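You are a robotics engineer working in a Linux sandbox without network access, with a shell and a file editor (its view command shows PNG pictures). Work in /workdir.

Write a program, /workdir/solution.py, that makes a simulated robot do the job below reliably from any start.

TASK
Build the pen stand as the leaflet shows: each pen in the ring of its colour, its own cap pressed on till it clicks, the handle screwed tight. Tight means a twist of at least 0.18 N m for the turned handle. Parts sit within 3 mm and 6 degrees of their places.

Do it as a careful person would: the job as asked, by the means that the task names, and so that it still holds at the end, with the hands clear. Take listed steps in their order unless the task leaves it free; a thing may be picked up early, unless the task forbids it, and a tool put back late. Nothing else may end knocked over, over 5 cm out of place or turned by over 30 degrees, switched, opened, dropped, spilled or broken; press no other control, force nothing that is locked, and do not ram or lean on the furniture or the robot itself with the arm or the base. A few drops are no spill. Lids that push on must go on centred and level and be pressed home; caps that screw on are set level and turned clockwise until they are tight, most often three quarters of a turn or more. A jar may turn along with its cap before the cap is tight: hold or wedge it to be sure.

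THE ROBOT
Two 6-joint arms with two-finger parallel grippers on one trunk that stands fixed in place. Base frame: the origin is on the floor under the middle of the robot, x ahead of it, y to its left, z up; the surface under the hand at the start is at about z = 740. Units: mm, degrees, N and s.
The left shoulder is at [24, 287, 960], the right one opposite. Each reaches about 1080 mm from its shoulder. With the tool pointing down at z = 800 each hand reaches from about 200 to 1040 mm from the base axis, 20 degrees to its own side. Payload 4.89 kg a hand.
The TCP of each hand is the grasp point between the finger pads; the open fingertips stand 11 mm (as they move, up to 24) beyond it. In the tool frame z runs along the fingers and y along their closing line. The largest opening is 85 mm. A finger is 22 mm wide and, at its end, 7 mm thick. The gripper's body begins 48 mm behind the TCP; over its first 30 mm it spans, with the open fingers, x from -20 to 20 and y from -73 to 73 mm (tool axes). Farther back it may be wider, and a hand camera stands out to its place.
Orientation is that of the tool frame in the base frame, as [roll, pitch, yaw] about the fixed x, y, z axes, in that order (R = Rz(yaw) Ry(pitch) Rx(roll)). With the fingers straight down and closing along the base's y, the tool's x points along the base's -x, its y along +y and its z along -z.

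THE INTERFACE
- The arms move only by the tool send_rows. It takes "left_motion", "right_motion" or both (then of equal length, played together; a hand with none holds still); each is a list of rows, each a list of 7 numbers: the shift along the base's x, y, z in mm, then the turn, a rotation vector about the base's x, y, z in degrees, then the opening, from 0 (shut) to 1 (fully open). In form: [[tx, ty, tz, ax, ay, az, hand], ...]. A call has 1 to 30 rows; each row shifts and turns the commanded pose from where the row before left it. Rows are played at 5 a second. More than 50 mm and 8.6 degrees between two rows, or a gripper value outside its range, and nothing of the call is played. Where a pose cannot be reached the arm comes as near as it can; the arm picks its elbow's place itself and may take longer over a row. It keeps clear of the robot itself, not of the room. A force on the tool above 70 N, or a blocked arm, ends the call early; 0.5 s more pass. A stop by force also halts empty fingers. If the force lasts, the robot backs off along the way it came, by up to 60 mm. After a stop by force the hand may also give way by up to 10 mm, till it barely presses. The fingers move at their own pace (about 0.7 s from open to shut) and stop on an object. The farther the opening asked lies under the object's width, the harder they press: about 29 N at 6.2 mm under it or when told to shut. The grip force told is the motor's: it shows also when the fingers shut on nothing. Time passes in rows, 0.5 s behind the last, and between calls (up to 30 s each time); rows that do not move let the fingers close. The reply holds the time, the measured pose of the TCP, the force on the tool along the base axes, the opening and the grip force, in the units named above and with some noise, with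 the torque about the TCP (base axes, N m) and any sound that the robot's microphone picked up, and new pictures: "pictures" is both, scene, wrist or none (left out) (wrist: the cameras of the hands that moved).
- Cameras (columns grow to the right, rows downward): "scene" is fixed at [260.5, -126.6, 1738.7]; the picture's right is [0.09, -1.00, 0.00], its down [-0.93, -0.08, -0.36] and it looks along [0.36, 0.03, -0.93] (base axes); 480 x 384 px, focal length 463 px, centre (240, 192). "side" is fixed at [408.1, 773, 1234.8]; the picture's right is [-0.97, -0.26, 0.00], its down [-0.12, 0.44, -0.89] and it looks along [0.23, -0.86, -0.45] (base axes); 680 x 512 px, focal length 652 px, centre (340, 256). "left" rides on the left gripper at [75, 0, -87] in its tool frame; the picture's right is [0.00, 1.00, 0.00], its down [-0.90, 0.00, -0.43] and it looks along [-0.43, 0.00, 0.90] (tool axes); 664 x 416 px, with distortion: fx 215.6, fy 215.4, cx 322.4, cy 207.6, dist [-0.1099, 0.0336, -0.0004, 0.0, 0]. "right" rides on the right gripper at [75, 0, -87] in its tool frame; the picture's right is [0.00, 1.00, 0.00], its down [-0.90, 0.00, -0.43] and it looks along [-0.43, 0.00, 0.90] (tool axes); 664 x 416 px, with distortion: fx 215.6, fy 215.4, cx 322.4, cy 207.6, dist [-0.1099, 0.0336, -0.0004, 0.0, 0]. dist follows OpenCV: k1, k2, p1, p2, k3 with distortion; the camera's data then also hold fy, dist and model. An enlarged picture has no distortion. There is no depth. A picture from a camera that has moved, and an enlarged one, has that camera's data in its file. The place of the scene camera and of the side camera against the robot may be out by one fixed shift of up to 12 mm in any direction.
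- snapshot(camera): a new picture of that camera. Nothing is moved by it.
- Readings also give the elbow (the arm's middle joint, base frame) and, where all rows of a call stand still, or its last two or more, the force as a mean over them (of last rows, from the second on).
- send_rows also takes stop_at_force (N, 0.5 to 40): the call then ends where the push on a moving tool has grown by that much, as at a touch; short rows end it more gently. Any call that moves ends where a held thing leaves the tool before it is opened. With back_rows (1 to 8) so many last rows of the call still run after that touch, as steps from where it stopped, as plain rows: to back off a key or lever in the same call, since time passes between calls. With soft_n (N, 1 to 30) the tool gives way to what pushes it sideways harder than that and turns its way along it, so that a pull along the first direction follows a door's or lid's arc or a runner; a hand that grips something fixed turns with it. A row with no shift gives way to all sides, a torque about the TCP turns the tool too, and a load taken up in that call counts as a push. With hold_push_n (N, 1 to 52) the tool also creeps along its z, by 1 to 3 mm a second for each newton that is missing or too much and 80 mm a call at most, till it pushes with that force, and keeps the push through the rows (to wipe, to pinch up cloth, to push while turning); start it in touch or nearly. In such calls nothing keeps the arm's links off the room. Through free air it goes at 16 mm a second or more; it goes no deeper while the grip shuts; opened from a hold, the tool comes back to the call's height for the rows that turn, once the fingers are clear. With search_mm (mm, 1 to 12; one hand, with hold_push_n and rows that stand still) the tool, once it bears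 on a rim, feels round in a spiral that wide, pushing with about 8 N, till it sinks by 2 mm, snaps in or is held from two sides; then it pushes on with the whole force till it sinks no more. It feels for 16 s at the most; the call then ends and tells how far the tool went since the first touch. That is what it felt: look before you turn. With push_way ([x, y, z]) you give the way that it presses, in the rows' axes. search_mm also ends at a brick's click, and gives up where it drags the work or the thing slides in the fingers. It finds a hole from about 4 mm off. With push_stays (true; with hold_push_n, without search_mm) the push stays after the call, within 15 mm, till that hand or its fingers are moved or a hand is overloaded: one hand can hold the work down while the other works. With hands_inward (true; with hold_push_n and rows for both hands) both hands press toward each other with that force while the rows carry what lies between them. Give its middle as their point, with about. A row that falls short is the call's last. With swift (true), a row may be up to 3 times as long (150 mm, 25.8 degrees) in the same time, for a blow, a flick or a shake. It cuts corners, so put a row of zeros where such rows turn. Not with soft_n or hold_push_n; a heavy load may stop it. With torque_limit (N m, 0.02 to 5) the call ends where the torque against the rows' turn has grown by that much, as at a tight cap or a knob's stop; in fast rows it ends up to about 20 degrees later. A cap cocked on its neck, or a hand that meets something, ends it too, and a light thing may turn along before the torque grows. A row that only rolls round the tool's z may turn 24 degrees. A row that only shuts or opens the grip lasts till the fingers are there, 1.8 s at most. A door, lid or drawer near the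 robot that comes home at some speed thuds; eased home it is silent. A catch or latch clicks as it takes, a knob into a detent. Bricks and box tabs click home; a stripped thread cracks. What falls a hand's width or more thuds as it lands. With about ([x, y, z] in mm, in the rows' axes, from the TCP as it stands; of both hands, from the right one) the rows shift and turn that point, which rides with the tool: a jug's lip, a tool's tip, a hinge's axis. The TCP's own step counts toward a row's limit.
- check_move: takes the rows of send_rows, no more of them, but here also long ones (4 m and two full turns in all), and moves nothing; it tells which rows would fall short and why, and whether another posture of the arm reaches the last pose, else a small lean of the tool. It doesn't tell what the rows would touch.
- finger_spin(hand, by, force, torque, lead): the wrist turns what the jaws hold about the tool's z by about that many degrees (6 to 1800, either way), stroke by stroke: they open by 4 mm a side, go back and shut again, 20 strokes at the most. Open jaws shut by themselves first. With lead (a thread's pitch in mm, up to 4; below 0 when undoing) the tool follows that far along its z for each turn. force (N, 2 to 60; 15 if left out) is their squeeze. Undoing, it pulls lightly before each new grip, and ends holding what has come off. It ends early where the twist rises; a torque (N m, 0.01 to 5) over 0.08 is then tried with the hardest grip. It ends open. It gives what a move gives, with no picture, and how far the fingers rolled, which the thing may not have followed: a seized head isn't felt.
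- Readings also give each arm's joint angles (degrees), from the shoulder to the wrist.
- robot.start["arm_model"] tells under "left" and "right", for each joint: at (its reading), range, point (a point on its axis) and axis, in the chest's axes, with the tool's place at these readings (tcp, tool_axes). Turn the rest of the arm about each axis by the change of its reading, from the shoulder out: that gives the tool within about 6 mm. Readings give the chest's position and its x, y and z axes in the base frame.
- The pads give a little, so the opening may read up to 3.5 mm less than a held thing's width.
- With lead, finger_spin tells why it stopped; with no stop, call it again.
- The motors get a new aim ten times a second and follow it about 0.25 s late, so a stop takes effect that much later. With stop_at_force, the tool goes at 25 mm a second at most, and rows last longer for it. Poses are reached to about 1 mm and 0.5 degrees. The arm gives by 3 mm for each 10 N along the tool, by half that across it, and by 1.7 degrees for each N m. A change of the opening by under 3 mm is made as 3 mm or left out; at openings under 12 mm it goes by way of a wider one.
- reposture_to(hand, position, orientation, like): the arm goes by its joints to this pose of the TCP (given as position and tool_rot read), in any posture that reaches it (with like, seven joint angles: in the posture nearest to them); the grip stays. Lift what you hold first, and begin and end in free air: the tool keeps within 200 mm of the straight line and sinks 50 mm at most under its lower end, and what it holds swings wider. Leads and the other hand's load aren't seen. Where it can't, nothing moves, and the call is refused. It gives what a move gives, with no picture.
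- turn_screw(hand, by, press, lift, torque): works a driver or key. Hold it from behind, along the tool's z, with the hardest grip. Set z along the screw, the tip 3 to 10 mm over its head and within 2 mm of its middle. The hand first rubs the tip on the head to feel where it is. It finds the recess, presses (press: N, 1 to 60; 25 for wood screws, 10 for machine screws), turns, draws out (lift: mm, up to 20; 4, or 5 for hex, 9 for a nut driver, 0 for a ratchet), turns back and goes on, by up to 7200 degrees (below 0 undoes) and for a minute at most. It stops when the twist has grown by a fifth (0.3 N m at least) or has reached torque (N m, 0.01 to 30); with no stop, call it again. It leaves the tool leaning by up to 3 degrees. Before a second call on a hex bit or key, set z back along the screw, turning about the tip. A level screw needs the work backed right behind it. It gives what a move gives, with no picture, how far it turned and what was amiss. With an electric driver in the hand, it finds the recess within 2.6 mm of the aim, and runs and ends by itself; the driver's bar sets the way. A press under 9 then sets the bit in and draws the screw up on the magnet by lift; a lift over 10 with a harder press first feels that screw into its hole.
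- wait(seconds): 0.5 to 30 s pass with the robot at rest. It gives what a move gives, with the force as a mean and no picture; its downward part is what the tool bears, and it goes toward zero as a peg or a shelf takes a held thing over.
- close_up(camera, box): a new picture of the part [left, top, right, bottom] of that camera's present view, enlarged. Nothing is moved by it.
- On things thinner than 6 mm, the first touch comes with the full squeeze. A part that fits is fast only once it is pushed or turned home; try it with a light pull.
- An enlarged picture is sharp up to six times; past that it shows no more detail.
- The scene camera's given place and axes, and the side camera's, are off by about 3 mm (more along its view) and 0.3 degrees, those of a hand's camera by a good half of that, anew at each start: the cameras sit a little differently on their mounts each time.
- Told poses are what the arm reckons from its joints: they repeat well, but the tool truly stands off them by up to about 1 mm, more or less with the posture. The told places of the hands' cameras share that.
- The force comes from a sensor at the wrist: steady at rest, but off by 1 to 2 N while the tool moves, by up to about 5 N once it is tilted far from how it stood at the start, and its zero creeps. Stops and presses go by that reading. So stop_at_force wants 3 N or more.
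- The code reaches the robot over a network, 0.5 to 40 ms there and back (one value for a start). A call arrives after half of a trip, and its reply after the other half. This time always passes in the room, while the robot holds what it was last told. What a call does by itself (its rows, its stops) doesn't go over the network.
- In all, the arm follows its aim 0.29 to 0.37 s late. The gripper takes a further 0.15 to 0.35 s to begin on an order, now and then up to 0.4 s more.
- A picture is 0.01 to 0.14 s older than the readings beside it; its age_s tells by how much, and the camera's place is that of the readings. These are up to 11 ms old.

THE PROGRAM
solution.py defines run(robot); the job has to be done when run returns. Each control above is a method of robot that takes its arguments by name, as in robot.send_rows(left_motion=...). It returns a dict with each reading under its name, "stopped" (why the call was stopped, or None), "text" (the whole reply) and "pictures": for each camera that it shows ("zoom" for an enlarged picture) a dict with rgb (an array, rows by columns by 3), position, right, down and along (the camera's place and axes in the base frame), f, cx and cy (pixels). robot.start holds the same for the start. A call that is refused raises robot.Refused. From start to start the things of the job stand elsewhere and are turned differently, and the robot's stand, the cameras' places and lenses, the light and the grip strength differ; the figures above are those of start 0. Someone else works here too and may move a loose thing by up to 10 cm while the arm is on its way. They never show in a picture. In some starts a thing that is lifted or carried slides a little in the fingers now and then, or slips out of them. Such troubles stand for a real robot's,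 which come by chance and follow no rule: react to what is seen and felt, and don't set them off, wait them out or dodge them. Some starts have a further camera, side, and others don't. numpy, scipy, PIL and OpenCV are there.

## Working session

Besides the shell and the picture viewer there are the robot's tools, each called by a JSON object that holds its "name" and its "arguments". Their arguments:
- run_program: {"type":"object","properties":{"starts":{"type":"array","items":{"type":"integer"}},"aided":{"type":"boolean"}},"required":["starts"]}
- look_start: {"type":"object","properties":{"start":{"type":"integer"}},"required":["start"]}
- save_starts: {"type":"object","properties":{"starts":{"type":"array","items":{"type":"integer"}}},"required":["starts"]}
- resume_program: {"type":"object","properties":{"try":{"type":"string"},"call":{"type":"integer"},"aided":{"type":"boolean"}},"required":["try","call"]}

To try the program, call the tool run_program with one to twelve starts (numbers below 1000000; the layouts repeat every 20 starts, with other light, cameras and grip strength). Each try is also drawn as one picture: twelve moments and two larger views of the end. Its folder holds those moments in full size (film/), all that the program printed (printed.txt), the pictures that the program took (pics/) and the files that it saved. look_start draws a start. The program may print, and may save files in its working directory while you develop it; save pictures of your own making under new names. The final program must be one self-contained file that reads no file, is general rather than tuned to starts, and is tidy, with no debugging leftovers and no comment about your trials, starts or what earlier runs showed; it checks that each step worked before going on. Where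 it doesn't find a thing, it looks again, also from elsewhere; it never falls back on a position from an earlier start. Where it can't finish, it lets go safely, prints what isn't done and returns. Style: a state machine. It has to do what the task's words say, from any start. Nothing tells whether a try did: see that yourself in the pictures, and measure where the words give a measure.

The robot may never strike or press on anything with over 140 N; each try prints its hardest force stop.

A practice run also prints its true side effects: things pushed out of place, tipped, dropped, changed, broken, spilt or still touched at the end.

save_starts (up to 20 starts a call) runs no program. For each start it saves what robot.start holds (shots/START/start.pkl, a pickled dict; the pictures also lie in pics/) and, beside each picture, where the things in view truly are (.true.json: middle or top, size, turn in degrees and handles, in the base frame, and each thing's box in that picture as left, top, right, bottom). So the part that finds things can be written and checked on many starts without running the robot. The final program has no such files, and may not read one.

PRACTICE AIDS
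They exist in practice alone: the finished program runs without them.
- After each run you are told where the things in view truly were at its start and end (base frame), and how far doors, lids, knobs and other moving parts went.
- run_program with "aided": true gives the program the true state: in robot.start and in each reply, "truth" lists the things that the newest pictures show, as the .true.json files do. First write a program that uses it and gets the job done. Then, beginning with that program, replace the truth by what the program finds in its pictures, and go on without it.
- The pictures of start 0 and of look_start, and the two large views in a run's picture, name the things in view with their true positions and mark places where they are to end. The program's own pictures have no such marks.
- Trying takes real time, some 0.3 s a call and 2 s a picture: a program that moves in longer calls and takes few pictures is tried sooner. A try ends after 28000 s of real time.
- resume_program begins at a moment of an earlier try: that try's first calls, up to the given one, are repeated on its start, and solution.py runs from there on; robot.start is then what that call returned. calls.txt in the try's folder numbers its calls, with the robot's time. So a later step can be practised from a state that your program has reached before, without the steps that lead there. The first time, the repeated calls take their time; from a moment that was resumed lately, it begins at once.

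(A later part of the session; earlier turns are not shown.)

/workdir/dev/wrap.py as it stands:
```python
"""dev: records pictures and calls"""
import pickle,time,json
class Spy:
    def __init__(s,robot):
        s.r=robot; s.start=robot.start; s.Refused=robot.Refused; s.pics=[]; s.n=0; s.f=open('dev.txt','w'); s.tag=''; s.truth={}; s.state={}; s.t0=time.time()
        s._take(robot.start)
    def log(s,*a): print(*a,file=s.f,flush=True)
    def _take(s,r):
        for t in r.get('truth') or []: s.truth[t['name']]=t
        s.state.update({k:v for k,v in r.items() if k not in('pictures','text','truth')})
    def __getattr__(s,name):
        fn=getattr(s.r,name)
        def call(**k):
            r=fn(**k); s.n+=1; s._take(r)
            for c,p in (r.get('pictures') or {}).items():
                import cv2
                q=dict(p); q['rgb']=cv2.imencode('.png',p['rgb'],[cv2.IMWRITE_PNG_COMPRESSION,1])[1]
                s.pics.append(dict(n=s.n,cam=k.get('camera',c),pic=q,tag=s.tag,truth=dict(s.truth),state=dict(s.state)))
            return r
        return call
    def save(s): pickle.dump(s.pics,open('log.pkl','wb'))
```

```bash
cd /workdir && cat src/60_plan.py
```

```text
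# ------------------------------------------------------------------ planning

# What it counts against a grip to open less wide, and to have less room about the hand.
SLACK_COSTS = {6.0: 0.0, 4.0: 0.8, 2.5: 2.5, 1.5: 5.0}
ROOM_COSTS = {9.0: 0.0, 5.5: 0.5, 3.5: 1.5, 2.0: 4.0, 1.0: 8.0, 0.0: np.inf}
EASY = 5.0


def backed(pose, distance):
    """A pose of the tool, drawn back along the fingers."""
    return pose[0] - pose[1][:, 2] * distance, pose[1]


def raised(pose, height):
    return pose[0] + UP * height, pose[1]


class Grasp:
    """A way to take a part: the hand's pose, what the fingers span and how far they open."""

    def __init__(self, cost, part, tip, axes, width):
        self.cost, self.part, self.width, self.opening = cost, part, width, width
        self.pose = tip - axes[:, 2] * tip_reach(width), axes

    def lead(self):
        """From how far back the hand comes in along its fingers."""
        return float(np.max((self.pose[0] - self.part.bounds(0)) @ self.pose[1][:, 2])
                     + tip_reach(self.width) + 14)

    def room(self, relief):
        axes = self.pose[1]
        closing = [hand_pieces(int(round(width)))[side] for side in (0, 1)
                   for width in (self.width, (self.width + self.opening) / 2)]
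        points = self.pose[0] + np.vstack([hand_points(self.opening), *closing]) @ axes.T
        room = relief.clearance(points)
        if room and axes[2, 2] > -0.995:
            for distance in np.linspace(0, self.lead(), 5)[1:]:
                room = min(room, relief.clearance(points - axes[:, 2] * distance))
        return room


def top_grasps(part):
    """Grips along a standing part."""
    for yaw, rise in itertools.product(range(-165, 166, 15), (0, 5)):
        axes = frame(part.axis, -heading(float(yaw)))
        tip = part.station(part.shape.grip - rise)
        yield Grasp(abs(yaw) / 90 + rise / 2, part, tip, axes, part.shape.width)


def side_grasps(part):
    """Grips across a part that leave its top end free for the other hand."""
    if abs(part.axis[2]) > 0.85:
        ways = [(0, down, -45 * np.sign(part.axis[2])) for down in heading(np.arange(0, 360, 30))]
    else:
        down = frame(part.axis, -UP)[:, 0]
        ways = [(abs(roll) / 10 + abs(pitch) / 15, turn(part.axis * roll) @ down, pitch)
                for roll in (0, -8, 8, -16, 16, -25, 25) for pitch in (0, -10, 10, -20, -30)]
    radius = part.shape.radius(part.shape.hold)
    for (cost, down, pitch), flip in itertools.product(ways, (1, -1)):
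        z = down * np.cos(np.radians(pitch)) + part.axis * np.sin(np.radians(pitch))
        axes = frame(z, flip * part.axis)
        cost += angle(z, -UP) / 25 + 0.3 * (1 + axes[0, 0])
        for shift, (depth, shallow) in itertools.product(
                (0, 3, -3, 6, -6, 9), ((0.7, 0), (0.45, 0.8), (0.25, 3))):
            tip = part.station(part.shape.hold + shift) + z * depth * radius
            yield Grasp(cost + abs(shift) / 4 + shallow, part, tip, axes, 2 * radius)


def end_grasps(part):
    """Grips on both ends of a short lying part."""
    down = frame(part.axis, -UP)[:, 0]
    for roll, flip, shift, depth in itertools.product(
            (0, -15, 15, -30, 30), (1, -1), (0, -7, 7), (6, 3, 0)):
        z = turn(part.axis * roll) @ down
        axes = frame(z, flip * np.cross(part.axis, z))
        cost = 1.5 + abs(roll) / 15 + abs(shift) / 4 + (6 - depth) / 3 + 0.3 * (1 + axes[0, 0])
        tip = part.centre + z * depth + axes[:, 0] * shift
        yield Grasp(cost, part, tip, axes, part.shape.foot - part.shape.top)


def grasps(part, shifting):
    """The grips that serve to fit a part, or those that serve to shift it."""
    if part.shape is SLEEVE and part.axis[2] > 0:
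        part = part.reversed()
    if part.shape is DISC or part.standing():
        return list(top_grasps(part))
    if part.axis[2] > 0.85:
        return list(side_grasps(part)) if shifting else []
    found = list(side_grasps(part))
    if part.shape is SLEEVE or part.shape is CAP and shifting:
        found += side_grasps(part.reversed())
    if part.shape in (SLEEVE, CAP) and shifting:
        found += end_grasps(part)
    return found


class Planner:
    """Works out poses and ways from what is known of the scene. It moves nothing."""

    MARGIN = 14.0

    def __init__(self, rig, scene):
        self.rig, self.scene = rig, scene

    def park_pose(self, arm):
        """Aside from the work, with the stand in the camera's view."""
        place = self.scene.base.centre + [-10, 280 * arm.side, 215]
        return place, turn(-X * arm.side * 25) @ downward()

    def apart(self, arm, pose):
        """Whether the hand at this pose would be well clear of the other one."""
        other = self.rig.other(arm)
        mine = pose[0] + arm.body()[::17] @ pose[1].T
        theirs = other.place + other.body()[::17] @ other.axes.T
        return np.linalg.norm(mine[:, None] - theirs, axis=-1).min() > 70

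    def lack(self, relief, points):
        """How much higher points have to be to pass safely."""
        return self.MARGIN - float(relief.gaps(points, self.MARGIN).min())

    def route(self, arm, goal):
        """The corners of a safe way to a pose: up, across and down, as far as is needed."""
        start, body = arm.pose, arm.body()
        poses = [start] + arm.way(start, goal, arm.read("joint angles"), 12)[0]
        relief = self.scene.relief([start[0], goal[0]], 330, 4.0, self.scene.others())
        lacks = [(self.lack(relief, place + body @ axes.T), place[2]) for place, axes in poses]
        level = max((lack + z for lack, z in lacks if lack > 0), default=0)
        return [raised(pose, level - pose[0][2]) for pose in (start, goal)
                if level > pose[0][2] + 1]

    def look_poses(self, arm, part):
        """Poses for slanting views of a part, the best pair first."""
        others = self.scene.others(part)
        relief = self.scene.relief(part.centre, 420, 3.0, others)
        sights = part.bounds(0)[::5]
        sights = sights[sights[:, 2] >= part.centre[2] - 1]
        hand = self.scene.relief(part.centre, 420, 4.0, others + [part])
        slant = 0.85 if part.shape is PEN else 0.6
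        first = bearing(part.axis) if abs(part.axis[2]) < 0.85 else 0.0
        options = []
        for offset, cost in itertools.chain(zip((38, -38, 142, -142), itertools.repeat(0)),
                                            zip((75, -75, 105, -105), itertools.repeat(0.6))):
            way = unit(UP + slant * heading(first + offset))
            poses = []
            for yaw, distance in itertools.product((0, 80, -80), (155, 185, 220, 260, 300)):
                axes = turn(align(-UP, -way)) @ downward(yaw)
                camera = part.centre + way * distance
                place = camera - axes @ arm.seat[0]
                if self.lack(hand, place + arm.body() @ axes.T) < 0:
                    lines = sights + (camera - sights) * np.linspace(0.02, 0.8, 50)[:, None, None]
                    hidden = np.mean(relief.gaps(lines).min(0) < 0)
                    poses.append((cost + 4 * hidden + distance / 100 + abs(yaw) / 200, place, axes))
            for total, *pose in sorted(poses, key=lambda p: p[0])[:4]:
                if self.apart(arm, pose) and arm.reaches(pose):
                    options.append((total + 0.4 * way[0], way, tuple(pose)))
                    break
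        if len(options) < 2:
            raise Trouble(f"there is no place to look at the {part} from")
        options.sort(key=lambda option: option[0])
        pair = min(itertools.combinations(range(len(options)), 2), key=lambda ij: (
            options[ij[0]][0] + options[ij[1]][0]
            + self.pair_cost(part, options[ij[0]][1], options[ij[1]][1])))
        order = [*pair, *(i for i in range(len(options)) if i not in pair)]
        return [options[i][2] for i in order]

    @staticmethod
    def pair_cost(part, first, second):
        """What counts against two views that are too alike to tell how far the part is."""
        baseline = length(np.cross(first - second, part.axis))
        both_ends = (first @ part.axis) * (second @ part.axis) < 0
        return 8 * max(0.6 - baseline, 0) + (0 if both_ends or part.shape is not CAP else 0.5)

    def best_grasp(self, part, obstacles, shifting=False, arm=None, good=0.0):
        """The easiest grip on a part, or the first good one, or None."""
        relief = self.scene.relief(part.centre, 260, 1.0, obstacles)
        best, least = None, np.inf
        for grasp in sorted(grasps(part, shifting), key=lambda g: g.cost):
            if least <= max(grasp.cost, good):
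                break
            option = None
            for slack, extra in SLACK_COSTS.items():
                if grasp.cost + extra < (option.cost if option else least):
                    trial = copy.copy(grasp)
                    trial.opening = grasp.width + 2 * slack
                    trial.cost += extra + ROOM_COSTS[trial.room(relief)]
                    if trial.cost < (option.cost if option else least):
                        option = trial
            if option and (arm is None or arm.reaches(backed(option.pose, 100), option.pose)):
                best, least = option, option.cost
        return best

    def grasp_cost(self, part, obstacles, shifting=False):
        """How hard a part is to take among these obstacles."""
        obstacles = [p for p in obstacles if p is not part]
        grasp = self.best_grasp(part, obstacles, shifting, good=EASY / 2)
        if grasp is None:
            return np.inf
        spine = part.centre + part.axis * np.linspace(part.shape.top, part.shape.foot, 30)[:, None]
        above = Relief(spine, 10, 1.0, 0.0)
        for other in obstacles:
            above.add_points(other.skin())
        return grasp.cost + 10 * (above.gaps(spine[3:-3], 2.0).min() < 0)

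    def with_stand_full(self):
        """The pens and caps as they will stand, and the other parts as they lie now."""
        full = [self.scene.home(p) for p in self.scene.parts if p.shape is not HANDLE]
        return full, [p for p in self.scene.others(*self.scene.done) if p.shape in (CAP, HANDLE)]

    def hemmed_in(self):
        """The parts that could not be taken well with the stand full, and their neighbours."""
        full, left = self.with_stand_full()
        while True:
            free = [p for p in left if (p.shape is CAP or len(left) == 1)
                    and self.grasp_cost(p, full + left) < EASY]
            if not free:
                break
            left = [p for p in left if p not in free]
        return [p for p in left if p.shape is CAP or self.grasp_cost(p, full) >= EASY
                or any(length(p.centre - q.centre) < 85 for q in left if q is not p)]

    def free_pose(self, arm, part):
        """A pose that sets the load down where it is in no way and easy to take again."""
        full, lying = self.with_stand_full()
        load, present = arm.held(), self.scene.others(part)
        upright = arm.load.axis[2] > 0.85
        spots = level_grid((-170, -330), (130, 340), 20, TABLE_LEVEL).reshape(-1, 3)
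        spots += self.scene.base.centre
        relief = self.scene.relief(spots, 330, 2.0, present)
        options = []
        for spot in spots[(spots[:, 1] - self.scene.base.centre[1]) * arm.side > 0]:
            reach = 14 + (max(p[:, 1].max() for p in part.shape.pieces) if upright
                          else part.shape.foot)
            ground = -relief.gaps(level_grid(spot - reach, spot + reach, 3, 0))
            if np.ptp(ground) < 1 and ground.max() < self.scene.level(TRAY_LEVEL) + 2:
                near = max(170 - length((spot - self.scene.base.centre)[:2]), 0)
                options.append((length(spot - load.centre) + 3 * near, spot[:2], ground.max()))
        level = turn(align(load.axis, -UP if upright else load.axis * [1, 1, 0])) @ arm.axes
        for _, spot, ground in sorted(options, key=lambda option: option[0]):
            for spin in (0, 45, -45, 90, -90):
                axes = turn(UP * spin) @ level
                points = np.vstack([arm.load.skin(), hand_points(arm.width)]) @ axes.T
                place = np.append(spot - (axes @ arm.load.centre)[:2], ground - points[:, 2].min())
                hand = place + UP * 2 + hand_points(arm.width + 16) @ axes.T
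                there = arm.load.moved(place, axes)
                if (relief.clearance(hand) > 5 and arm.reaches(raised((place, axes), 60))
                        and self.grasp_cost(there, [p for p in full + lying if p is not part]
                                            if part.shape in (CAP, HANDLE) else present) < EASY):
                    return place, axes
        raise Trouble(f"there is no free spot for the {part}")

    @staticmethod
    def taking_pose(giver):
        """Where the other hand grips, along the part, what the giver holds out to it."""
        part = giver.held()
        pads = giver.place + hand_pieces(int(round(giver.width)))[0] @ giver.axes.T
        stations = (pads - part.centre) @ part.axis
        aside = np.abs((pads - part.centre) @ np.cross(part.axis, giver.axes[:, 1]))
        station = min(part.shape.grip, stations[aside < part.shape.width / 2 + 12].min() - 2)
        if station < part.shape.grip - 10:
            raise Trouble(f"too little of the {part} is free to take it over")
        axes = frame(part.axis, giver.axes[:, 1] * -np.sign(giver.axes[0, 1]))
        return backed((part.station(station), axes), tip_reach(part.shape.width))

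    def giving_pose(self, giver):
        """Where the giver holds its load out: low over the table, in front of the tray."""
        load, taker, base = giver.load, self.rig.other(giver), self.scene.base.centre
        axes = frame(-UP, Y * giver.side) @ frame(UP + load.axis, load.axis - UP).T
        relief = self.scene.relief(base - X * 190, 420, 4.0, self.scene.others())
        options = []
        for x, y in itertools.product((-190, -160, -220, -130), (0, -50, 50)):
            place = base + [x, y, TABLE_LEVEL] - axes @ load.centre
            part = load.moved(place, axes)
            taking = backed((part.station(load.shape.grip), frame(part.axis, -X)), 24)
            points = np.vstack([place + giver.body() @ axes.T,
                                taking[0] + hand_points(50) @ taking[1].T])
            for extra in (4, 50):
                height = self.lack(relief, points) + extra
                cost = height + abs(x + 190) / 2 + abs(y) / 4
                options.append((cost, raised((place, axes), height), raised(taking, height)))
        for _, giving, taking in sorted(options, key=lambda option: option[0]):
            if (giver.reaches(raised(giving, 100), giving, backed(giving, 60))
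                    and taker.reaches(backed(taking, 70), taking)):
                return giving
        raise Trouble("the hands cannot meet")

    def seat_pose(self, arm, part, yaw):
        """The pose of the hand that has its load at the part's place in the stand."""
        axes = downward(yaw) @ turn(align(arm.load.axis, UP))
        if arm.load.mark is not None:
            spin = wrap(self.scene.base.phase - bearing(axes @ arm.load.mark), RING_STEP)
            axes = turn(UP * spin) @ axes
        return self.scene.home(part).centre - axes @ arm.load.centre, axes

    def seat_yaw(self, arm, part):
        """The yaw of the hand that leaves it most room at the part's place."""
        around = [p for p in self.scene.others() if p.colour != part.colour or p.shape is not PEN]
        relief = self.scene.relief(self.scene.base.centre, 300, 1.5, around)
        best, least = None, np.inf
        for yaw in sorted(range(-120, 121, 10), key=abs):
            pose = self.seat_pose(arm, part, yaw)
            points = pose[0] + np.vstack([hand_points(arm.width + w) for w in (0, 12)]) @ pose[1].T
            cost = abs(yaw) / 120 + ROOM_COSTS[relief.clearance(points)]
            if cost < least and arm.reaches(raised(pose, 120), pose):
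                best, least = yaw, cost
        if best is None:
            raise Trouble(f"the hand has no room at the place of the {part}")
        return best
```

```bash
cd /workdir && cat src/70_job.py
```

```text
# ------------------------------------------------------------------ the job

class Job:
    """The state machine. Each state is a method that gives the next one, or None at the end."""

    TRIES_A_PART = 6
    TRIES_IN_ALL = 20

    def __init__(self, robot):
        self.rig = Rig(robot)
        self.scene = None
        self.planner = None
        self.part = None        # the part that is being dealt with
        self.arm = None         # the arm that deals with it
        self.grasp = None
        self.shifting = False   # whether the part is only being moved out of the way
        self.crowded = True     # whether parts may still have to be moved out of the way
        self.troubles = collections.Counter()
        self.shifts = collections.Counter()

    def run(self):
        state = self.find_base
        while state is not None:
            try:
                state = state()
            except Trouble as trouble:
                print(f"{state.__name__}: {trouble}")
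                self.troubles[self.part] += 1
                worn_out = (self.troubles[self.part] >= self.TRIES_A_PART
                            or self.troubles.total() >= self.TRIES_IN_ALL)
                state = self.give_up if worn_out else self.recover

    # Moves and looks that the states share.

    def travel(self, arm, pose):
        corners = self.planner.route(arm, pose)
        if corners:
            self.rig.move(arm, *corners)
        self.rig.move(arm, pose, step=30 if corners else 45)

    def park(self, arm):
        pose = self.planner.park_pose(arm)
        if length(arm.place - pose[0]) > 8 or angle(arm.axes[:, 2], pose[1][:, 2]) > 4:
            self.travel(arm, pose)

    def use(self, arm):
        """Makes way for an arm."""
        self.arm = arm
        self.park(self.rig.other(arm))

    def look_with_both(self, points):
        """Close views from both hands; neither shows the other's fingers."""
        views = []
        for arm in (self.arm, self.rig.other(self.arm)):
            other = self.rig.other(arm)
            views.append(self.rig.close_up(arm, points))
            views[-1].leave_out_hand(*other.pose, other.width)
        return views

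    def look_at_stand(self, *parts):
        """Views of the stand and of parts over it. The base is measured anew, and ties the views."""
        points = np.vstack([self.scene.base.corners(), *(part.bounds(14) for part in parts)])
        views = self.look_with_both(points)
        covers = self.scene.done + list(parts)
        fits = [(view, self.scene.base.fitted([view], covers)) for view in views]
        fits = [(view, base) for view, base in fits if base is not None]
        if fits:
            self.scene.move_base(fits[0][1])
        for view, base in fits:
            view.place = view.place + self.scene.base.centre - base.centre
        return views

    def measure_load(self, views):
        """Corrects what is known of how the part sits in the fingers. Tells if it was seen."""
        arm, best = self.arm, None
        guess = arm.held()
        for slid in (0, 8, -8, 16):
            start = guess.at(guess.centre + arm.axes[:, 2] * slid, guess.axis)
            tilt = (1, 1 if guess.shape is DISC else 8)
            found = start.fitted(views, (5, 0.5, 5), tilt, arm.axes, self.scene.done)
            if found.quality() > (best.quality() + 0.03 if best else 0.35):
                best = found
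        if best is not None:
            arm.take(best)
        return best is not None

    def check_grip(self, arm, width):
        if abs(arm.width - width + 0.5) > 3.5:
            raise Trouble(f"the fingers span {arm.width:.1f} mm, not the {self.part}")

    def let_go(self, arm, slack=6.0):
        """Opens the fingers and draws them back from what they held."""
        if arm.load is not None:
            self.part.take_pose(arm.held())
            self.part.held, arm.load = False, None
        self.rig.grip(arm, arm.width + 2 * slack)
        self.rig.move(arm, backed(arm.pose, 38), step=15)

    # The states.

    def find_base(self):
        """Seeks the coloured rings, if need be from other places."""
        for place in (None, (520, 230), (700, 230), (600, 420)):
            for arm in self.rig.arms if place else ():
                self.rig.move(arm, (np.array([place[0], place[1] * arm.side, 1080.0]), downward()))
            views = [self.rig.picture(arm) for arm in self.rig.arms]
            views.append(View(self.rig.call("snapshot", camera="scene")["pictures"]["scene"], Eye()))
            score, centre, phase = max((spot_base(view, TABLE_HEIGHT - TABLE_LEVEL)
                                        for view in views), key=lambda found: found[0])
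            if score > 0.55:
                self.scene = Scene(Base(centre, phase))
                self.planner = Planner(self.rig, self.scene)
                return self.calibrate
        raise Trouble("the base is nowhere to be seen")

    def calibrate(self):
        """Each hand looks at the rings from several sides, which corrects its camera."""
        rough, bases = self.scene.base, []
        for arm in self.rig.arms:
            self.use(arm)
            arm.eye, views = Eye(), []
            for yaw, lean, distance in ((-80, (0, 0), 160), (0, (0, 25), 180), (80, (0, 0), 250),
                                        (80, (0, 0), 160), (0, (-25, 0), 180), (0, (25, 0), 180)):
                axes = turn([-arm.side * lean[0], -lean[1], 0]) @ downward(yaw * arm.side)
                pose = backed((rough.centre, axes), distance)
                if arm.reaches(pose):
                    self.travel(arm, pose)
                    views.append(self.rig.close_up(arm, rough.corners()))
            base = rough.fitted(views, calibrate=True) if len(views) > 2 else None
            if base is None:
                raise Trouble("the rings of the base cannot be made out")
            colours = np.median([base.ring_colours(view) for view in views], axis=0)
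            self.scene.ring_names, arm.eye.gains = name_rings(colours)
            bases.append(base)
        self.scene.base = Base(np.mean([b.centre for b in bases], axis=0), bases[0].phase)
        for arm, base in zip(self.rig.arms, bases):
            arm.eye.offset = self.scene.base.centre - base.centre
        return self.survey

    def sweep(self, spots):
        """Whole pictures from both hands, from spots (x, y, yaw) given about the base."""
        views = []
        for arm in (self.arm, self.rig.other(self.arm)):
            self.use(arm)
            arm.opening = 1.0
            for x, y, yaw in spots:
                pose = self.scene.base.centre + [x, y * arm.side, 170], downward(yaw * arm.side)
                if arm.reaches(pose):
                    self.travel(arm, pose)
                    views.append(self.rig.picture(arm))
            self.park(arm)
            views.append(self.rig.picture(arm))
        return views

    def survey(self):
        """Finds the tray, the leaflet and every part that is not yet in its place."""
        views = []
        for spots in (((-150, 190, -90), (90, 190, -90), (60, 140, 0), (60, 320, 0)),
                      ((-110, 400, 0), (-120, 60, 0), (90, 40, 0), (90, 400, -90))):
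            views += self.sweep(spots)
            missing = self.scene.update(views)
            if not missing:
                break
        self.crowded = True
        return self.choose

    def choose(self):
        """Takes the next part in the leaflet's order, unless one has to be shifted first."""
        scene, planner = self.scene, self.planner
        step = next((s for s in scene.steps if any(p not in scene.done for p in s)), None)
        if step is None:
            return self.final_check
        due = [p for p in step if p not in scene.done]
        self.part, self.shifting = due[0], False
        due = [p for p in due if p.centre is not None]
        if not due:
            raise Trouble(f"the {self.part} is nowhere to be seen")
        if due[0].shape is PEN and self.crowded:
            hemmed = [p for p in planner.hemmed_in() if self.shifts[p] < 2]
            self.crowded = bool(hemmed)
            if self.choose_to_shift(hemmed, 1.5 * EASY):
                return self.inspect
        costs = {}
        for part in sorted(due, key=lambda p: self.troubles[p]):
            costs[part] = planner.grasp_cost(part, scene.others()) + 2 * self.troubles[part]
            if costs[part] < EASY:
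                break
        self.part = min(costs, key=costs.get)
        if costs[self.part] >= EASY + 2 * self.troubles[self.part]:
            near = [p for p in scene.others(*scene.done) if self.shifts[p] < 2 and not p.standing()
                    and any(p is q or length(p.centre - q.centre) < 90 for q in due)]
            self.choose_to_shift(near, costs[self.part] - 2)
        return self.inspect

    def choose_to_shift(self, parts, limit):
        costs = {p: self.planner.grasp_cost(p, self.scene.others(), True) for p in parts}
        if costs and min(costs.values()) < limit:
            self.part, self.shifting = min(costs, key=costs.get), True
        return self.shifting

    def inspect(self):
        """Looks closely at the part and its neighbours, and plans the grip."""
        scene, part = self.scene, self.part
        left, right = self.rig.arms
        self.use(left if part.centre[1] > scene.base.centre[1] else right)
        self.arm.opening, views = 1.0, []
        for pose in self.planner.look_poses(self.arm, part)[:4]:
            self.travel(self.arm, pose)
            views.append(self.rig.close_up(self.arm, part.bounds(62 if part.shape is DISC else 30)))
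            if len(views) > 1 and scene.study(part, views):
                break
        else:
            raise Trouble(f"the {part} is not where it was seen")
        self.grasp = self.planner.best_grasp(part, scene.others(part), self.shifting, self.arm)
        if self.grasp is None and not self.shifting:
            self.shifting = True
            self.grasp = self.planner.best_grasp(part, scene.others(part), True, self.arm)
        if self.grasp is None:
            raise Trouble(f"the fingers have no room at the {part}")
        return self.pick

    def pick(self):
        """Has a last look, feels its way down, grips and lifts."""
        arm, part, grasp = self.arm, self.part, self.grasp
        arm.opening = grasp.opening / FULL_WIDTH
        self.travel(arm, backed(grasp.pose, grasp.lead()))
        view = self.rig.close_up(arm, part.bounds(15))
        shift = self.scene.shift_of(grasp.part, view)
        if shift is None:
            raise Trouble(f"the {part} has been moved")
        place, axes = grasp.pose[0] + shift, grasp.pose[1]
        if self.rig.feel(arm, (place, axes)):
            if (place - arm.place) @ axes[:, 2] > 3.5:
                raise Trouble(f"the fingers met something on their way to the {part}")
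            self.rig.move(arm, backed(arm.pose, 1.5))
        self.rig.grip(arm, 0)
        self.check_grip(arm, grasp.width)
        arm.take(grasp.part.moved(shift, np.eye(3)))
        arm.load.centre[1], arm.load.held, part.held = 0, True, True
        if abs(arm.load.axis[1]) < 0.5:
            arm.load.axis = unit(arm.load.axis * [1, 0, 1])
        way = -arm.load.axis[2] * axes[:, 2] if part.standing() else UP
        self.rig.move(arm, (arm.place + way * 32, arm.axes), step=12)
        self.check_grip(arm, grasp.width)
        if self.shifting:
            return self.set_aside
        return self.insert if arm.load.axis[2] > 0.85 else self.hand_over

    def set_aside(self):
        """Sets the part down on a free spot."""
        arm = self.arm
        pose = self.planner.free_pose(arm, self.part)
        self.travel(arm, raised(pose, 16))
        self.rig.feel(arm, raised(pose, -5), 4)
        self.let_go(arm)
        self.shifts[self.part] += 1
        return self.choose

    def views_of(self, part):
        self.arm.opening, views = 1.0, []
        for pose in self.planner.look_poses(self.arm, part)[:2]:
            self.travel(self.arm, pose)
            views.append(self.rig.close_up(self.arm, part.bounds(45)))
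        return views

    def hand_over(self):
        """Passes a part that was lying to the other hand, which takes it by its top end."""
        giver, part = self.arm, self.part
        taker = self.rig.other(giver)
        self.travel(giver, self.planner.giving_pose(giver))
        taker.opening = (part.shape.width + 18) / FULL_WIDTH
        self.travel(taker, backed(self.planner.taking_pose(giver), 65))
        views = self.look_with_both(giver.held().bounds(16))
        self.measure_load(views)
        hollow = giver.held().hollowness(views, -1) if part.shape is CAP else None
        if hollow is not None and hollow > HOLLOW:
            giver.load = giver.load.reversed()
            raise Trouble(f"the {part} is the wrong way round")
        pose = self.planner.taking_pose(giver)
        self.rig.move(taker, backed(pose, pose_depth(part) + 8))
        if self.rig.feel(taker, pose, step=4):
            raise Trouble(f"the fingers met the {part} too early")
        self.rig.grip(taker, 0)
        self.check_grip(taker, part.shape.width)
        taker.take(giver.held())
        taker.load.centre[1], taker.load.axis = 0, unit(taker.load.axis * [1, 0, 1])
        giver.load, self.arm = None, taker
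        self.rig.grip(giver, giver.width + 16)
        self.rig.move(giver, backed(giver.pose, 60), step=20)
        self.park(giver)
        self.check_grip(taker, part.shape.width)
        return self.insert

    def insert(self):
        """Holds the part over its place, measures both, and lowers it until it is seated."""
        arm, part, planner = self.arm, self.part, self.planner
        shape = part.shape
        yaw = planner.seat_yaw(arm, part)
        tallest = max([ROD_TOP] + [p.shape.seat - p.shape.top for p in self.scene.done])
        hover = tallest + planner.MARGIN + 2 - (shape.seat - shape.foot)
        for _ in range(3):
            self.travel(arm, raised(planner.seat_pose(arm, part, 0), hover))
            before = arm.held()
            self.measure_load(self.look_at_stand(before))
            if angle(before.axis, arm.held().axis) < 5:
                break
        self.check_grip(arm, shape.width)
        seat = planner.seat_pose(arm, part, yaw)
        entry = shape.entry + 7 - (shape.seat - shape.foot)
        self.rig.move(arm, raised(seat, hover))
        self.rig.move(arm, raised(seat, entry), step=20)
        self.lower(seat, 7.0 if shape is HANDLE else 4.5)
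        return {CAP: self.press, HANDLE: self.screw}.get(shape, self.release)

    def lower(self, seat, near):
        """Lowers the load to its seat. Where it is blocked, it is tried a little to each side."""
        arm = self.arm
        offsets = [np.zeros(3), *(1.7 * heading(np.arange(0, 360, 60))),
                   *(3.6 * heading(np.arange(0, 360, 40)))]
        tried, least, offset = 0, np.inf, offsets[0]
        while True:
            self.rig.feel(arm, (seat[0] + offset - UP * 4, seat[1]), 6)
            self.check_grip(arm, self.part.shape.width)
            height = arm.place[2] - seat[0][2]
            if height < near:
                return
            tried = 0 if height < least - 5 and offset.any() else tried + 1
            least = min(least, height)
            if tried == len(offsets):
                raise Trouble(f"the {self.part} is blocked {height:.0f} mm above its seat")
            offset = offsets[tried]
            self.rig.move(arm, raised(arm.pose, 3))
            self.rig.move(arm, (seat[0] + offset + UP * (height + 6), seat[1]))

    def press(self):
        """Presses the cap until it clicks: in the fingers, and then if need be with their tips."""
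        arm = self.arm
        for force in (12, 17, 21):
            if "snap" in self.rig.play(arm, arm.still(6), hold_push_n=force)["text"]:
                return self.release
        self.let_go(arm)
        self.rig.grip(arm, 0)
        top = self.scene.home(self.part).station(CAP.top)
        self.rig.feel(arm, backed((top, arm.axes), tip_reach(0) - 3), 4)
        heard = "snap" in self.rig.play(arm, arm.still(8), hold_push_n=35)["text"]
        self.rig.move(arm, backed(arm.pose, 30), step=15)
        if not heard:
            print(f"the {self.part} was pressed with 35 N, but no click was heard")
        return self.verify

    def screw(self):
        """Starts the thread under a light push, then turns the handle until it is tight."""
        arm = self.arm
        self.rig.play(arm, arm.still(4), hold_push_n=8)
        room = min(arm.read("joint angles")[6] + 165, 150)
        self.rig.play(arm, [arm.row(spin=-10 * UP)] * max(int(room / 10), 1),
                      hold_push_n=8, torque_limit=0.15)
        for _ in range(5):
            reply = self.rig.call("finger_spin", hand=arm.name, by=1800, force=20,
                                  torque=0.24, lead=1)
            if "rose to the torque" in reply["text"]:
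                break
        else:
            raise Trouble("the handle does not get tight")
        arm.opening = arm.width / FULL_WIDTH
        return self.release

    def release(self):
        self.let_go(self.arm, 5)
        return self.verify

    def verify(self):
        """Looks whether the part has stayed in its place."""
        scene, part, arm = self.scene, self.part, self.arm
        part.take_pose(scene.home(part))
        self.rig.move(arm, raised(arm.pose, 50))
        views = self.look_at_stand(part)
        if not scene.in_place(part, views) and not scene.in_place(part, self.views_of(part)):
            raise Trouble(f"the {part} is not in its place")
        part.take_pose(scene.home(part))
        scene.done.append(part)
        print(f"the {part} is in its place")
        return self.choose

    def final_check(self):
        """Clears the hands."""
        for arm in (self.arm, self.rig.other(self.arm)):
            self.park(arm)
        print("the pen stand is built")

    def recover(self):
        """Frees the hands after a trouble, and has everything looked for again."""
        if self.scene is None or not self.scene.ring_names:
            return self.find_base
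        for arm in self.rig.arms:
            if arm.load is not None and self.rig.grip(arm, 0) < 5:
                arm.load, self.part.held, self.part.centre = None, False, None
        for arm in self.rig.arms:
            if arm.load is None and length(arm.place - self.planner.park_pose(arm)[0]) > 8:
                self.rig.grip(arm, max(arm.width + 6, arm.opening * FULL_WIDTH))
                self.rig.move(arm, backed(arm.pose, 45), step=15)
                self.park(arm)
        return self.survey if self.arm.load is None else self.set_aside

    def give_up(self):
        """Lets go safely and tells what is left."""
        left = ", ".join(map(str, self.scene.loose())) if self.scene else "all parts"
        print(f"not done: {left}")


def pose_depth(part):
    return part.shape.grip - part.shape.top


def run(robot):
    Job(robot).run()
```

```bash
cd /workdir && cat dev/b.py dev/run.py dev/last.sh solution.py; ls runs; ls shots
```

```text
"""dev: loads the program's source files as one module"""
import glob,json,pickle,sys,os
_src=''.join(open(f).read() for f in sorted(glob.glob('/workdir/src/*.py')))
os.makedirs('/tmp/ps',exist_ok=True); _fn='/tmp/ps/ps%d.py'%os.getpid(); open(_fn,'w').write(_src)
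exec(compile(_src,_fn,'exec'))
def shot_truth(S):
    T={}
    for f in glob.glob(f'/workdir/shots/{S}/pics/*.true.json'):
        j=json.load(open(f)); L=j if isinstance(j,list) else j.get('things',j)
        for t in L: T[t['name']]=t
    return T
def mont(ims,cols,out='/workdir/v/a.png',w=None,h=None,tags=None):
    w=w or max(i.shape[1] for i in ims); h=h or int(max(i.shape[0]*w/i.shape[1] for i in ims)); o=[]
    for k,i in enumerate(ims):
        if i.ndim==2: i=np.dstack([i]*3)
        if i.dtype!=np.uint8: i=np.uint8(np.clip(i*255.,0,255))
        sc=min(w/i.shape[1],h/i.shape[0]); j=cv2.resize(i,None,fx=sc,fy=sc,interpolation=cv2.INTER_AREA if sc<1 else cv2.INTER_LINEAR)[:h,:w]
        c=np.zeros((h,w,3),np.uint8); c[:j.shape[0],:j.shape[1]]=j
        if tags: cv2.putText(c,str(tags[k]),(4,14),0,.45,(255,255,255),1)
        o.append(c)
    o+=[o[0]*0]*(-len(o)%cols)
    cv2.imwrite(out,np.vstack([np.hstack(o[i:i+cols]) for i in range(0,len(o),cols)])[:,:,::-1])
np.set_printoptions(precision=2,suppress=True,linewidth=170)
def load(run):
    if not os.path.isdir(run): run=sorted(glob.glob(f'/workdir/runs/{run}'))[-1]
    L=pickle.load(open(run+'/log.pkl','rb'))
    for e in L: e['pic']['rgb']=cv2.imdecode(e['pic']['rgb'],-1)
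    return L
def calibrated(run):
    """loads a survey run with calibrated cameras"""
    L=load(run); eyes={n:Eye() for n in ('left','right','scene')}
    for e in L: e['v']=View(e['pic'],eyes[e['cam']])
    _,B,ph=spot_base(L[0]['v'],775); out={}
    for n in ('left','right'):
        vs=[e['v'] for e in L if e['tag']=='cal' and e['cam']==n]
        out[n]=Base(B,ph).fitted(vs,calibrate=True); names,eyes[n].gains=name_rings(np.median([out[n].ring_colours(v) for v in vs],0))
    mid=(out['left'].centre+out['right'].centre)/2
    for n in out: eyes[n].offset=mid-out[n].centre
    for e in L:
        e['v'].correct(); c=e['cam']; st=e['state']
        if c!='scene':
            r,p,y=st[c+'_tool_rot']; e['v'].leave_out_hand(np.array(st[c+'_position'])+eyes[c].offset,turn(UP*y)@turn(Y*p)@turn(X*r),st[c+'_grip_width'])
    return L,eyes,Base(mid,(out['left'].phase+out['right'].phase)/2),out

def paint(v,extra=('brown',)):
    im=np.zeros(v.rgb.shape,np.float32)+v.rgb.mean(-1,keepdims=True)*.25
    pal=dict(RING_RGB,brown=(200,200,200),wood=(90,80,40),white=(0,200,200))
    for c in (*COLOURS,*extra):
        m=v.mask(c)[...,None]; im=im*(1-m)+m*np.minimum(np.array(pal[c])*1.27,255)
    return im.astype(np.uint8)
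def rect(v,o,ex,ey,xr,yr,s=4,grid=10,lab=20):
    xs=np.arange(xr[0]*s,xr[1]*s)/s; ys=np.arange(yr[1]*s,yr[0]*s,-1)/s
    P=np.array(o,float)+xs[None,:,None]*np.array(ex,float)+ys[:,None,None]*np.array(ey,float)
    im=sample(v.rgb,v.project(P)).copy()
    if grid:
        o2=im.copy()
        for x in range(int(np.ceil(xr[0]/grid))*grid,xr[1],grid): cv2.line(o2,(int((x-xr[0])*s),0),(int((x-xr[0])*s),len(ys)),(255,255,255),1)
        for y in range(int(np.ceil(yr[0]/grid))*grid,yr[1],grid): cv2.line(o2,(0,int((yr[1]-y)*s)),(len(xs),int((yr[1]-y)*s)),(255,255,255),1)
        im=cv2.addWeighted(im,.8,o2,.2,0)
        for x in range(int(np.ceil(xr[0]/lab))*lab,xr[1],lab): cv2.putText(im,str(x),(int((x-xr[0])*s)+1,10),0,.35,(0,0,255),1)
        for y in range(int(np.ceil(yr[0]/lab))*lab,yr[1],lab): cv2.putText(im,str(y),(0,int((yr[1]-y)*s)-1),0,.35,(0,0,255),1)
    return im
def stack(ims,out='/workdir/v/a.png'):
    w=max(i.shape[1] for i in ims); cv2.imwrite(out,np.vstack([np.pad(i,((0,3),(0,w-i.shape[1]),(0,0))) for i in ims])[:,:,::-1])

def true_part(t):
    n=t['name']; sh=CAP if 'cap' in n else PEN if 'pen' in n else DISC if 'disc' in n else SLEEVE
    p=Part(sh,n.split()[0] if sh in(CAP,PEN) else 'brown'); k=np.radians(t.get('tilt',0))
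    a=heading(t['yaw']+90.)*np.sin(k)-UP*np.cos(k)
    return p.at(np.array(t['centre'])-(a*2.5 if sh is DISC else 0),a)
def draw(v,parts,im=None,col=(0,255,255)):
    im=v.rgb.copy() if im is None else im
    for p in parts:
        P,_=p.outline(v)
        for u in v.project(P): cv2.circle(im,(int(round(u[0]*8)),int(round(u[1]*8))),6,col,-1,cv2.LINE_AA,3)
    return im

def surveyed(run):
    """loads a run with its calibration"""
    if not os.path.isdir(run): run=sorted(glob.glob(f'/workdir/runs/{run}'))[-1]
    L=load(run); st=pickle.load(open(run+'/state.pkl','rb')); eyes={n:Eye() for n in ('left','right','scene')}
    for n,d in st['eyes'].items(): vars(eyes[n]).update(d)
    for e in L:
        c=e['cam']; s=e['state']; e['v']=View(e['pic'],eyes[c]); e['pose']={}
        for h in('left','right'):
            r,p,y=s[h+'_tool_rot']; e['pose'][h]=np.array(s[h+'_position'])+eyes[h].offset,turn(UP*y)@turn(Y*p)@turn(X*r)
        if c!='scene': e['v'].leave_out_hand(*e['pose'][c],s[c+'_grip_width'])
    sc=Scene(Base(**st['base'])); sc.ring_names=st['names']
    return L,sc,int(run.split('start')[-1]),st
SURVEYS=sorted(glob.glob('/workdir/runs/01[67]_start*'))
"""dev: runs the job with logging"""
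from b import *
import b,time,traceback
from wrap import Spy
Shape.__reduce__=lambda s:s.name.upper()
Shape.__module__='b'
def go(robot,resume=None,stop=None):
    s=Spy(robot); log=s.log
    if resume:
        j,name=pickle.load(open(resume,'rb')); j.rig.robot=s; j.rig.readings.update({k:v for k,v in robot.start.items() if k!='pictures'}); first=getattr(j,name)
    else: j=Job(s); first=j.find_base
    f=lambda v:str(np.round(np.asarray(v,float),1).tolist()).replace(' ','')
    def truth(p):
        for t in s.truth.values():
            q=true_part(t) if any(k in t['name'] for k in('pen','disc','sleeve')) else None
            if q is not None and str(q)==str(p): return q,t
        return None,None
    def err(p):
        q,t=truth(p)
        if q is None or p.centre is None: return ''
        a=angle(p.axis,q.axis); a=min(a,180-a) if p.shape is SLEEVE else a
        m=' mark %.1f'%wrap(bearing(p.mark)-t['yaw']-270,RING_STEP) if p.mark is not None else ''
        return f'err {f(p.centre-q.centre)} {a:.0f}deg'+m
    def patch(cls,name,after):
        fn=getattr(cls,name)
        def g(self,*a,**k):
            r=fn(self,*a,**k); after(self,r,*a,**k); return r
        setattr(cls,name,g)
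    hol=lambda p,v:' hollow '+f([-9 if h is None else h*10 for h in (p.hollowness(v,1),p.hollowness(v,-1))]) if p.shape is CAP else ''
    patch(Scene,'update',lambda sc,r,v:(log('  update missing',*r,'|',*[f'{p}:{err(p)}' for p in sc.loose() if p.centre is not None and truth(p)[0] is not None and length(p.centre-truth(p)[0].centre)>5]),
        pickle.dump(dict(eyes={a.name:vars(a.eye) for a in j.rig.arms},base=vars(sc.base),names=sc.ring_names),open('state.pkl','wb')) if not os.path.exists('state.pkl') else 0))
    patch(Scene,'study',lambda sc,r,p,v:log('  study',r,len(v),err(p),hol(p,v)))
    patch(Scene,'shift_of',lambda sc,r,p,v:log('  shift',None if r is None else f(r),'cost %.1f open %.1f'%(j.grasp.cost,j.grasp.opening),'tilt %.0f'%angle(j.grasp.pose[1][:,2],-UP)))
    patch(Scene,'in_place',lambda sc,r,p,v:log('  in_place',r,err(sc.home(p))))
    ml=Job.measure_load
    def measure(self,v):
        a=self.arm; b4=a.load; e0=err(a.held()); r=ml(self,v)
        log('  load',r,'q%.2f'%a.load.quality(),'d',f(a.load.centre-b4.centre),'%.0fdeg'%angle(a.load.axis,b4.axis),'before',e0,'after',err(a.held()),hol(a.held(),v) if a.load.axis[2]<.8 else ''); return r
    Job.measure_load=measure
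    def felt(rig,r,arm,pose,*a,**k):
        d=arm.place-pose[0]
        if r or length(d)>1.5: log('  feel',r,f(d),'F',f(arm.read('force')))
    patch(Rig,'feel',felt)
    def called(rig,r,control,**k):
        t=r.get('text','')
        if 'heard' in t: log('  HEARD',t[t.index('heard')+6:].split('\n')[0][:60])
        if 'out of reach' in t: log('  REACH',t[t.index('out of reach'):].split('\n')[0][:160])
        if r.get('stopped') and 'stop_at_force' not in k: log('  STOP',control,str(r['stopped'])[:160])
        if control=='finger_spin': log('  spin',r.get('fingers rolled'),r.get('strokes'),f(j.arm.place-j.scene.base.centre))
    patch(Rig,'call',called)
    os.makedirs('states',exist_ok=True)
    class Stop(Exception): pass
    for name in 'find_base calibrate survey choose inspect pick set_aside hand_over insert press screw release verify final_check recover give_up'.split():
        def make(name,fn):
            def state(self):
                s.tag=name+' '+str(self.part)
                r=self.rig.robot; self.rig.robot=None; lens=[a.lens for a in self.rig.arms]; self.rig.readings.pop('pictures',None)
                for a in self.rig.arms:
                    if a.lens: a.lens=dict(a.lens,rgb=np.zeros_like(a.lens['rgb']))
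                if name in('survey','choose','pick','hand_over','insert','verify','final_check','recover','screw'):
                    import zlib; pickle.dump((self,name),open(f'states/{s.n}_{name}.pkl','wb'))
                self.rig.robot=r
                if name not in('choose','release'): log(f"{name} {self.part if name!='survey' else ''}{' SHIFT' if self.shifting else ''} #{s.n} t{self.rig.readings['t']:.0f} r{time.time()-s.t0:.0f}")
                if stop and stop(self,name): raise Stop
                try: return fn(self)
                except Trouble as e: log('  TROUBLE',e); raise
            state.__name__=name; return state
        setattr(Job,name,make(name,getattr(Job,name)))
    j.find_base0=None
    try:
        if resume: j.find_base=getattr(j,first.__name__)
        j.run()
    except Stop: pass
    except Exception: log(traceback.format_exc()); raise
    finally: s.save()
d=$(ls -d /workdir/runs/${1:-*} | tail -1); echo $d; cut -c1-${2:-220} $d/dev.txt
import sys; sys.path.insert(0,'/workdir/dev')
from run import go
def run(robot): go(robot)
002_start1
003_start0
004_start0
005_start0
005_start23
006_start0
007_start0
008_start0
009_start0
010_start0
011_start0
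012_start0
013_start0
014_start0
015_start1
015_start14
015_start15
015_start16
015_start18
015_start3
016_start1
016_start14
017_start12
017_start16
017_start3
017_start33
017_start6
017_start7
0
1
10
11
12
13
14
15
16
17
18
19
2
3
4
5
6
7
8
9
```

View /workdir/start0/pics/000_scene.png

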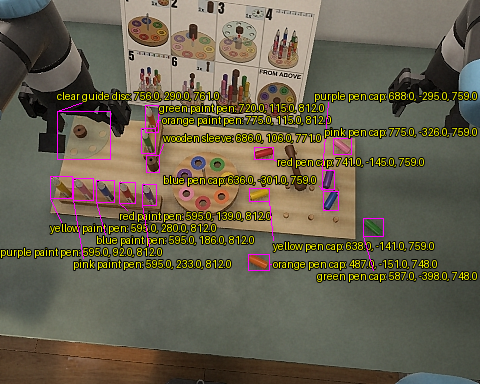

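```bash
cd /workdir && cat dev/wrap.py
```

```text
"""dev: records pictures and calls"""
import pickle,time,json
class Spy:
    def __init__(s,robot):
        s.r=robot; s.start=robot.start; s.Refused=robot.Refused; s.pics=[]; s.n=0; s.f=open('dev.txt','w'); s.tag=''; s.truth={}; s.state={}; s.t0=time.time()
        s._take(robot.start)
    def log(s,*a): print(*a,file=s.f,flush=True)
    def _take(s,r):
        for t in r.get('truth') or []: s.truth[t['name']]=t
        s.state.update({k:v for k,v in r.items() if k not in('pictures','text','truth')})
    def __getattr__(s,name):
        fn=getattr(s.r,name)
        def call(**k):
            r=fn(**k); s.n+=1; s._take(r)
            for c,p in (r.get('pictures') or {}).items():
                import cv2
                q=dict(p); q['rgb']=cv2.imencode('.png',p['rgb'],[cv2.IMWRITE_PNG_COMPRESSION,1])[1]
                s.pics.append(dict(n=s.n,cam=k.get('camera',c),pic=q,tag=s.tag,truth=dict(s.truth),state=dict(s.state)))
            return r
        return call
    def save(s): pickle.dump(s.pics,open('log.pkl','wb'))
```

{"name": "run_program", "arguments": {"starts": [0], "aided": true}}

```text
start 0: the program ran to its end; ended at 1319 s after 796 calls; force stops 0; side effects: none; picture: runs/018_start0/film.png
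truly, at the start (base frame, mm): wooden sleeve middle [686.0, 106.0, 771.0], turned 100.0 degrees; clear guide disc middle [756.0, 290.0, 761.0], turned 4.0 degrees; red paint pen middle [595.0, 139.0, 812.0], turned -90.0 degrees; orange paint pen middle [775.0, 115.0, 812.0], turned -90.0 degrees; yellow paint pen middle [595.0, 280.0, 812.0], turned -90.0 degrees; green paint pen middle [720.0, 115.0, 812.0], turned -90.0 degrees; blue paint pen middle [595.0, 186.0, 812.0], turned -90.0 degrees; purple paint pen middle [595.0, 92.0, 812.0], turned -90.0 degrees; pink paint pen middle [595.0, 233.0, 812.0], turned -90.0 degrees; red pen cap middle [741.0, -145.0, 759.0], turned 22.0 degrees; orange pen cap middle [487.0, -151.0, 748.0], turned 157.0 degrees; yellow pen cap middle [638.0, -141.0, 759.0], turned 27.0 degrees; green pen cap middle [587.0, -398.0, 748.0], turned -38.0 degrees; blue pen cap middle [636.0, -301.0, 759.0], turned -117.0 degrees; purple pen cap middle [688.0, -295.0, 759.0], turned -103.0 degrees; pink pen cap middle [775.0, -326.0, 759.0], turned -38.0 degrees
truly, at the end (base frame, mm): wooden sleeve middle [650.0, -20.0, 795.0], turned 101.0 degrees; clear guide disc middle [650.0, -20.0, 825.0], turned 13.0 degrees; red paint pen middle [600.0, -20.0, 824.0], turned -30.0 degrees; orange paint pen middle [619.0, -59.0, 824.0], turned -120.0 degrees; yellow paint pen middle [661.0, -69.0, 824.0], turned -30.0 degrees; green paint pen middle [695.0, -42.0, 824.0], turned -80.0 degrees; blue paint pen middle [695.0, 1.0, 824.0], turned -90.0 degrees; purple paint pen middle [661.0, 29.0, 824.0], turned -100.0 degrees; pink paint pen middle [619.0, 20.0, 824.0], turned -60.0 degrees; red pen cap middle [600.0, -20.0, 872.0], turned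 179.0 degrees; orange pen cap middle [619.0, -59.0, 872.0], turned 144.0 degrees; yellow pen cap middle [661.0, -69.0, 872.0], turned 179.0 degrees; green pen cap middle [695.0, -42.0, 872.0], turned 178.0 degrees; blue pen cap middle [695.0, 1.0, 872.0], turned 178.0 degrees; purple pen cap middle [661.0, 29.0, 872.0], turned 178.0 degrees; pink pen cap middle [619.0, 20.0, 872.0], turned 178.0 degrees
the sleeve is in its place
the disc is in its place
the red pen is in its place
the orange pen is in its place
the yellow pen is in its place
the green pen is in its place
the blue pen is in its place
the purple pen is in its place
the pink pen is in its place
the red cap is in its place
the orange cap is in its place
release: the left hand did not get to [662. -69. 936.]
release: the left hand did not get to [697. -41. 936.]
the blue cap is in its place
the purple cap is in its place
release: the left hand did not get to [620.  20. 936.]
choose: the yellow cap is nowhere to be seen
choose: the yellow cap is nowhere to be seen
choose: the yellow cap is nowhere to be seen
choose: the yellow cap is nowhere to be seen
choose: the yellow cap is nowhere to be seen
not done: yellow cap, green cap, pink cap, handle
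```

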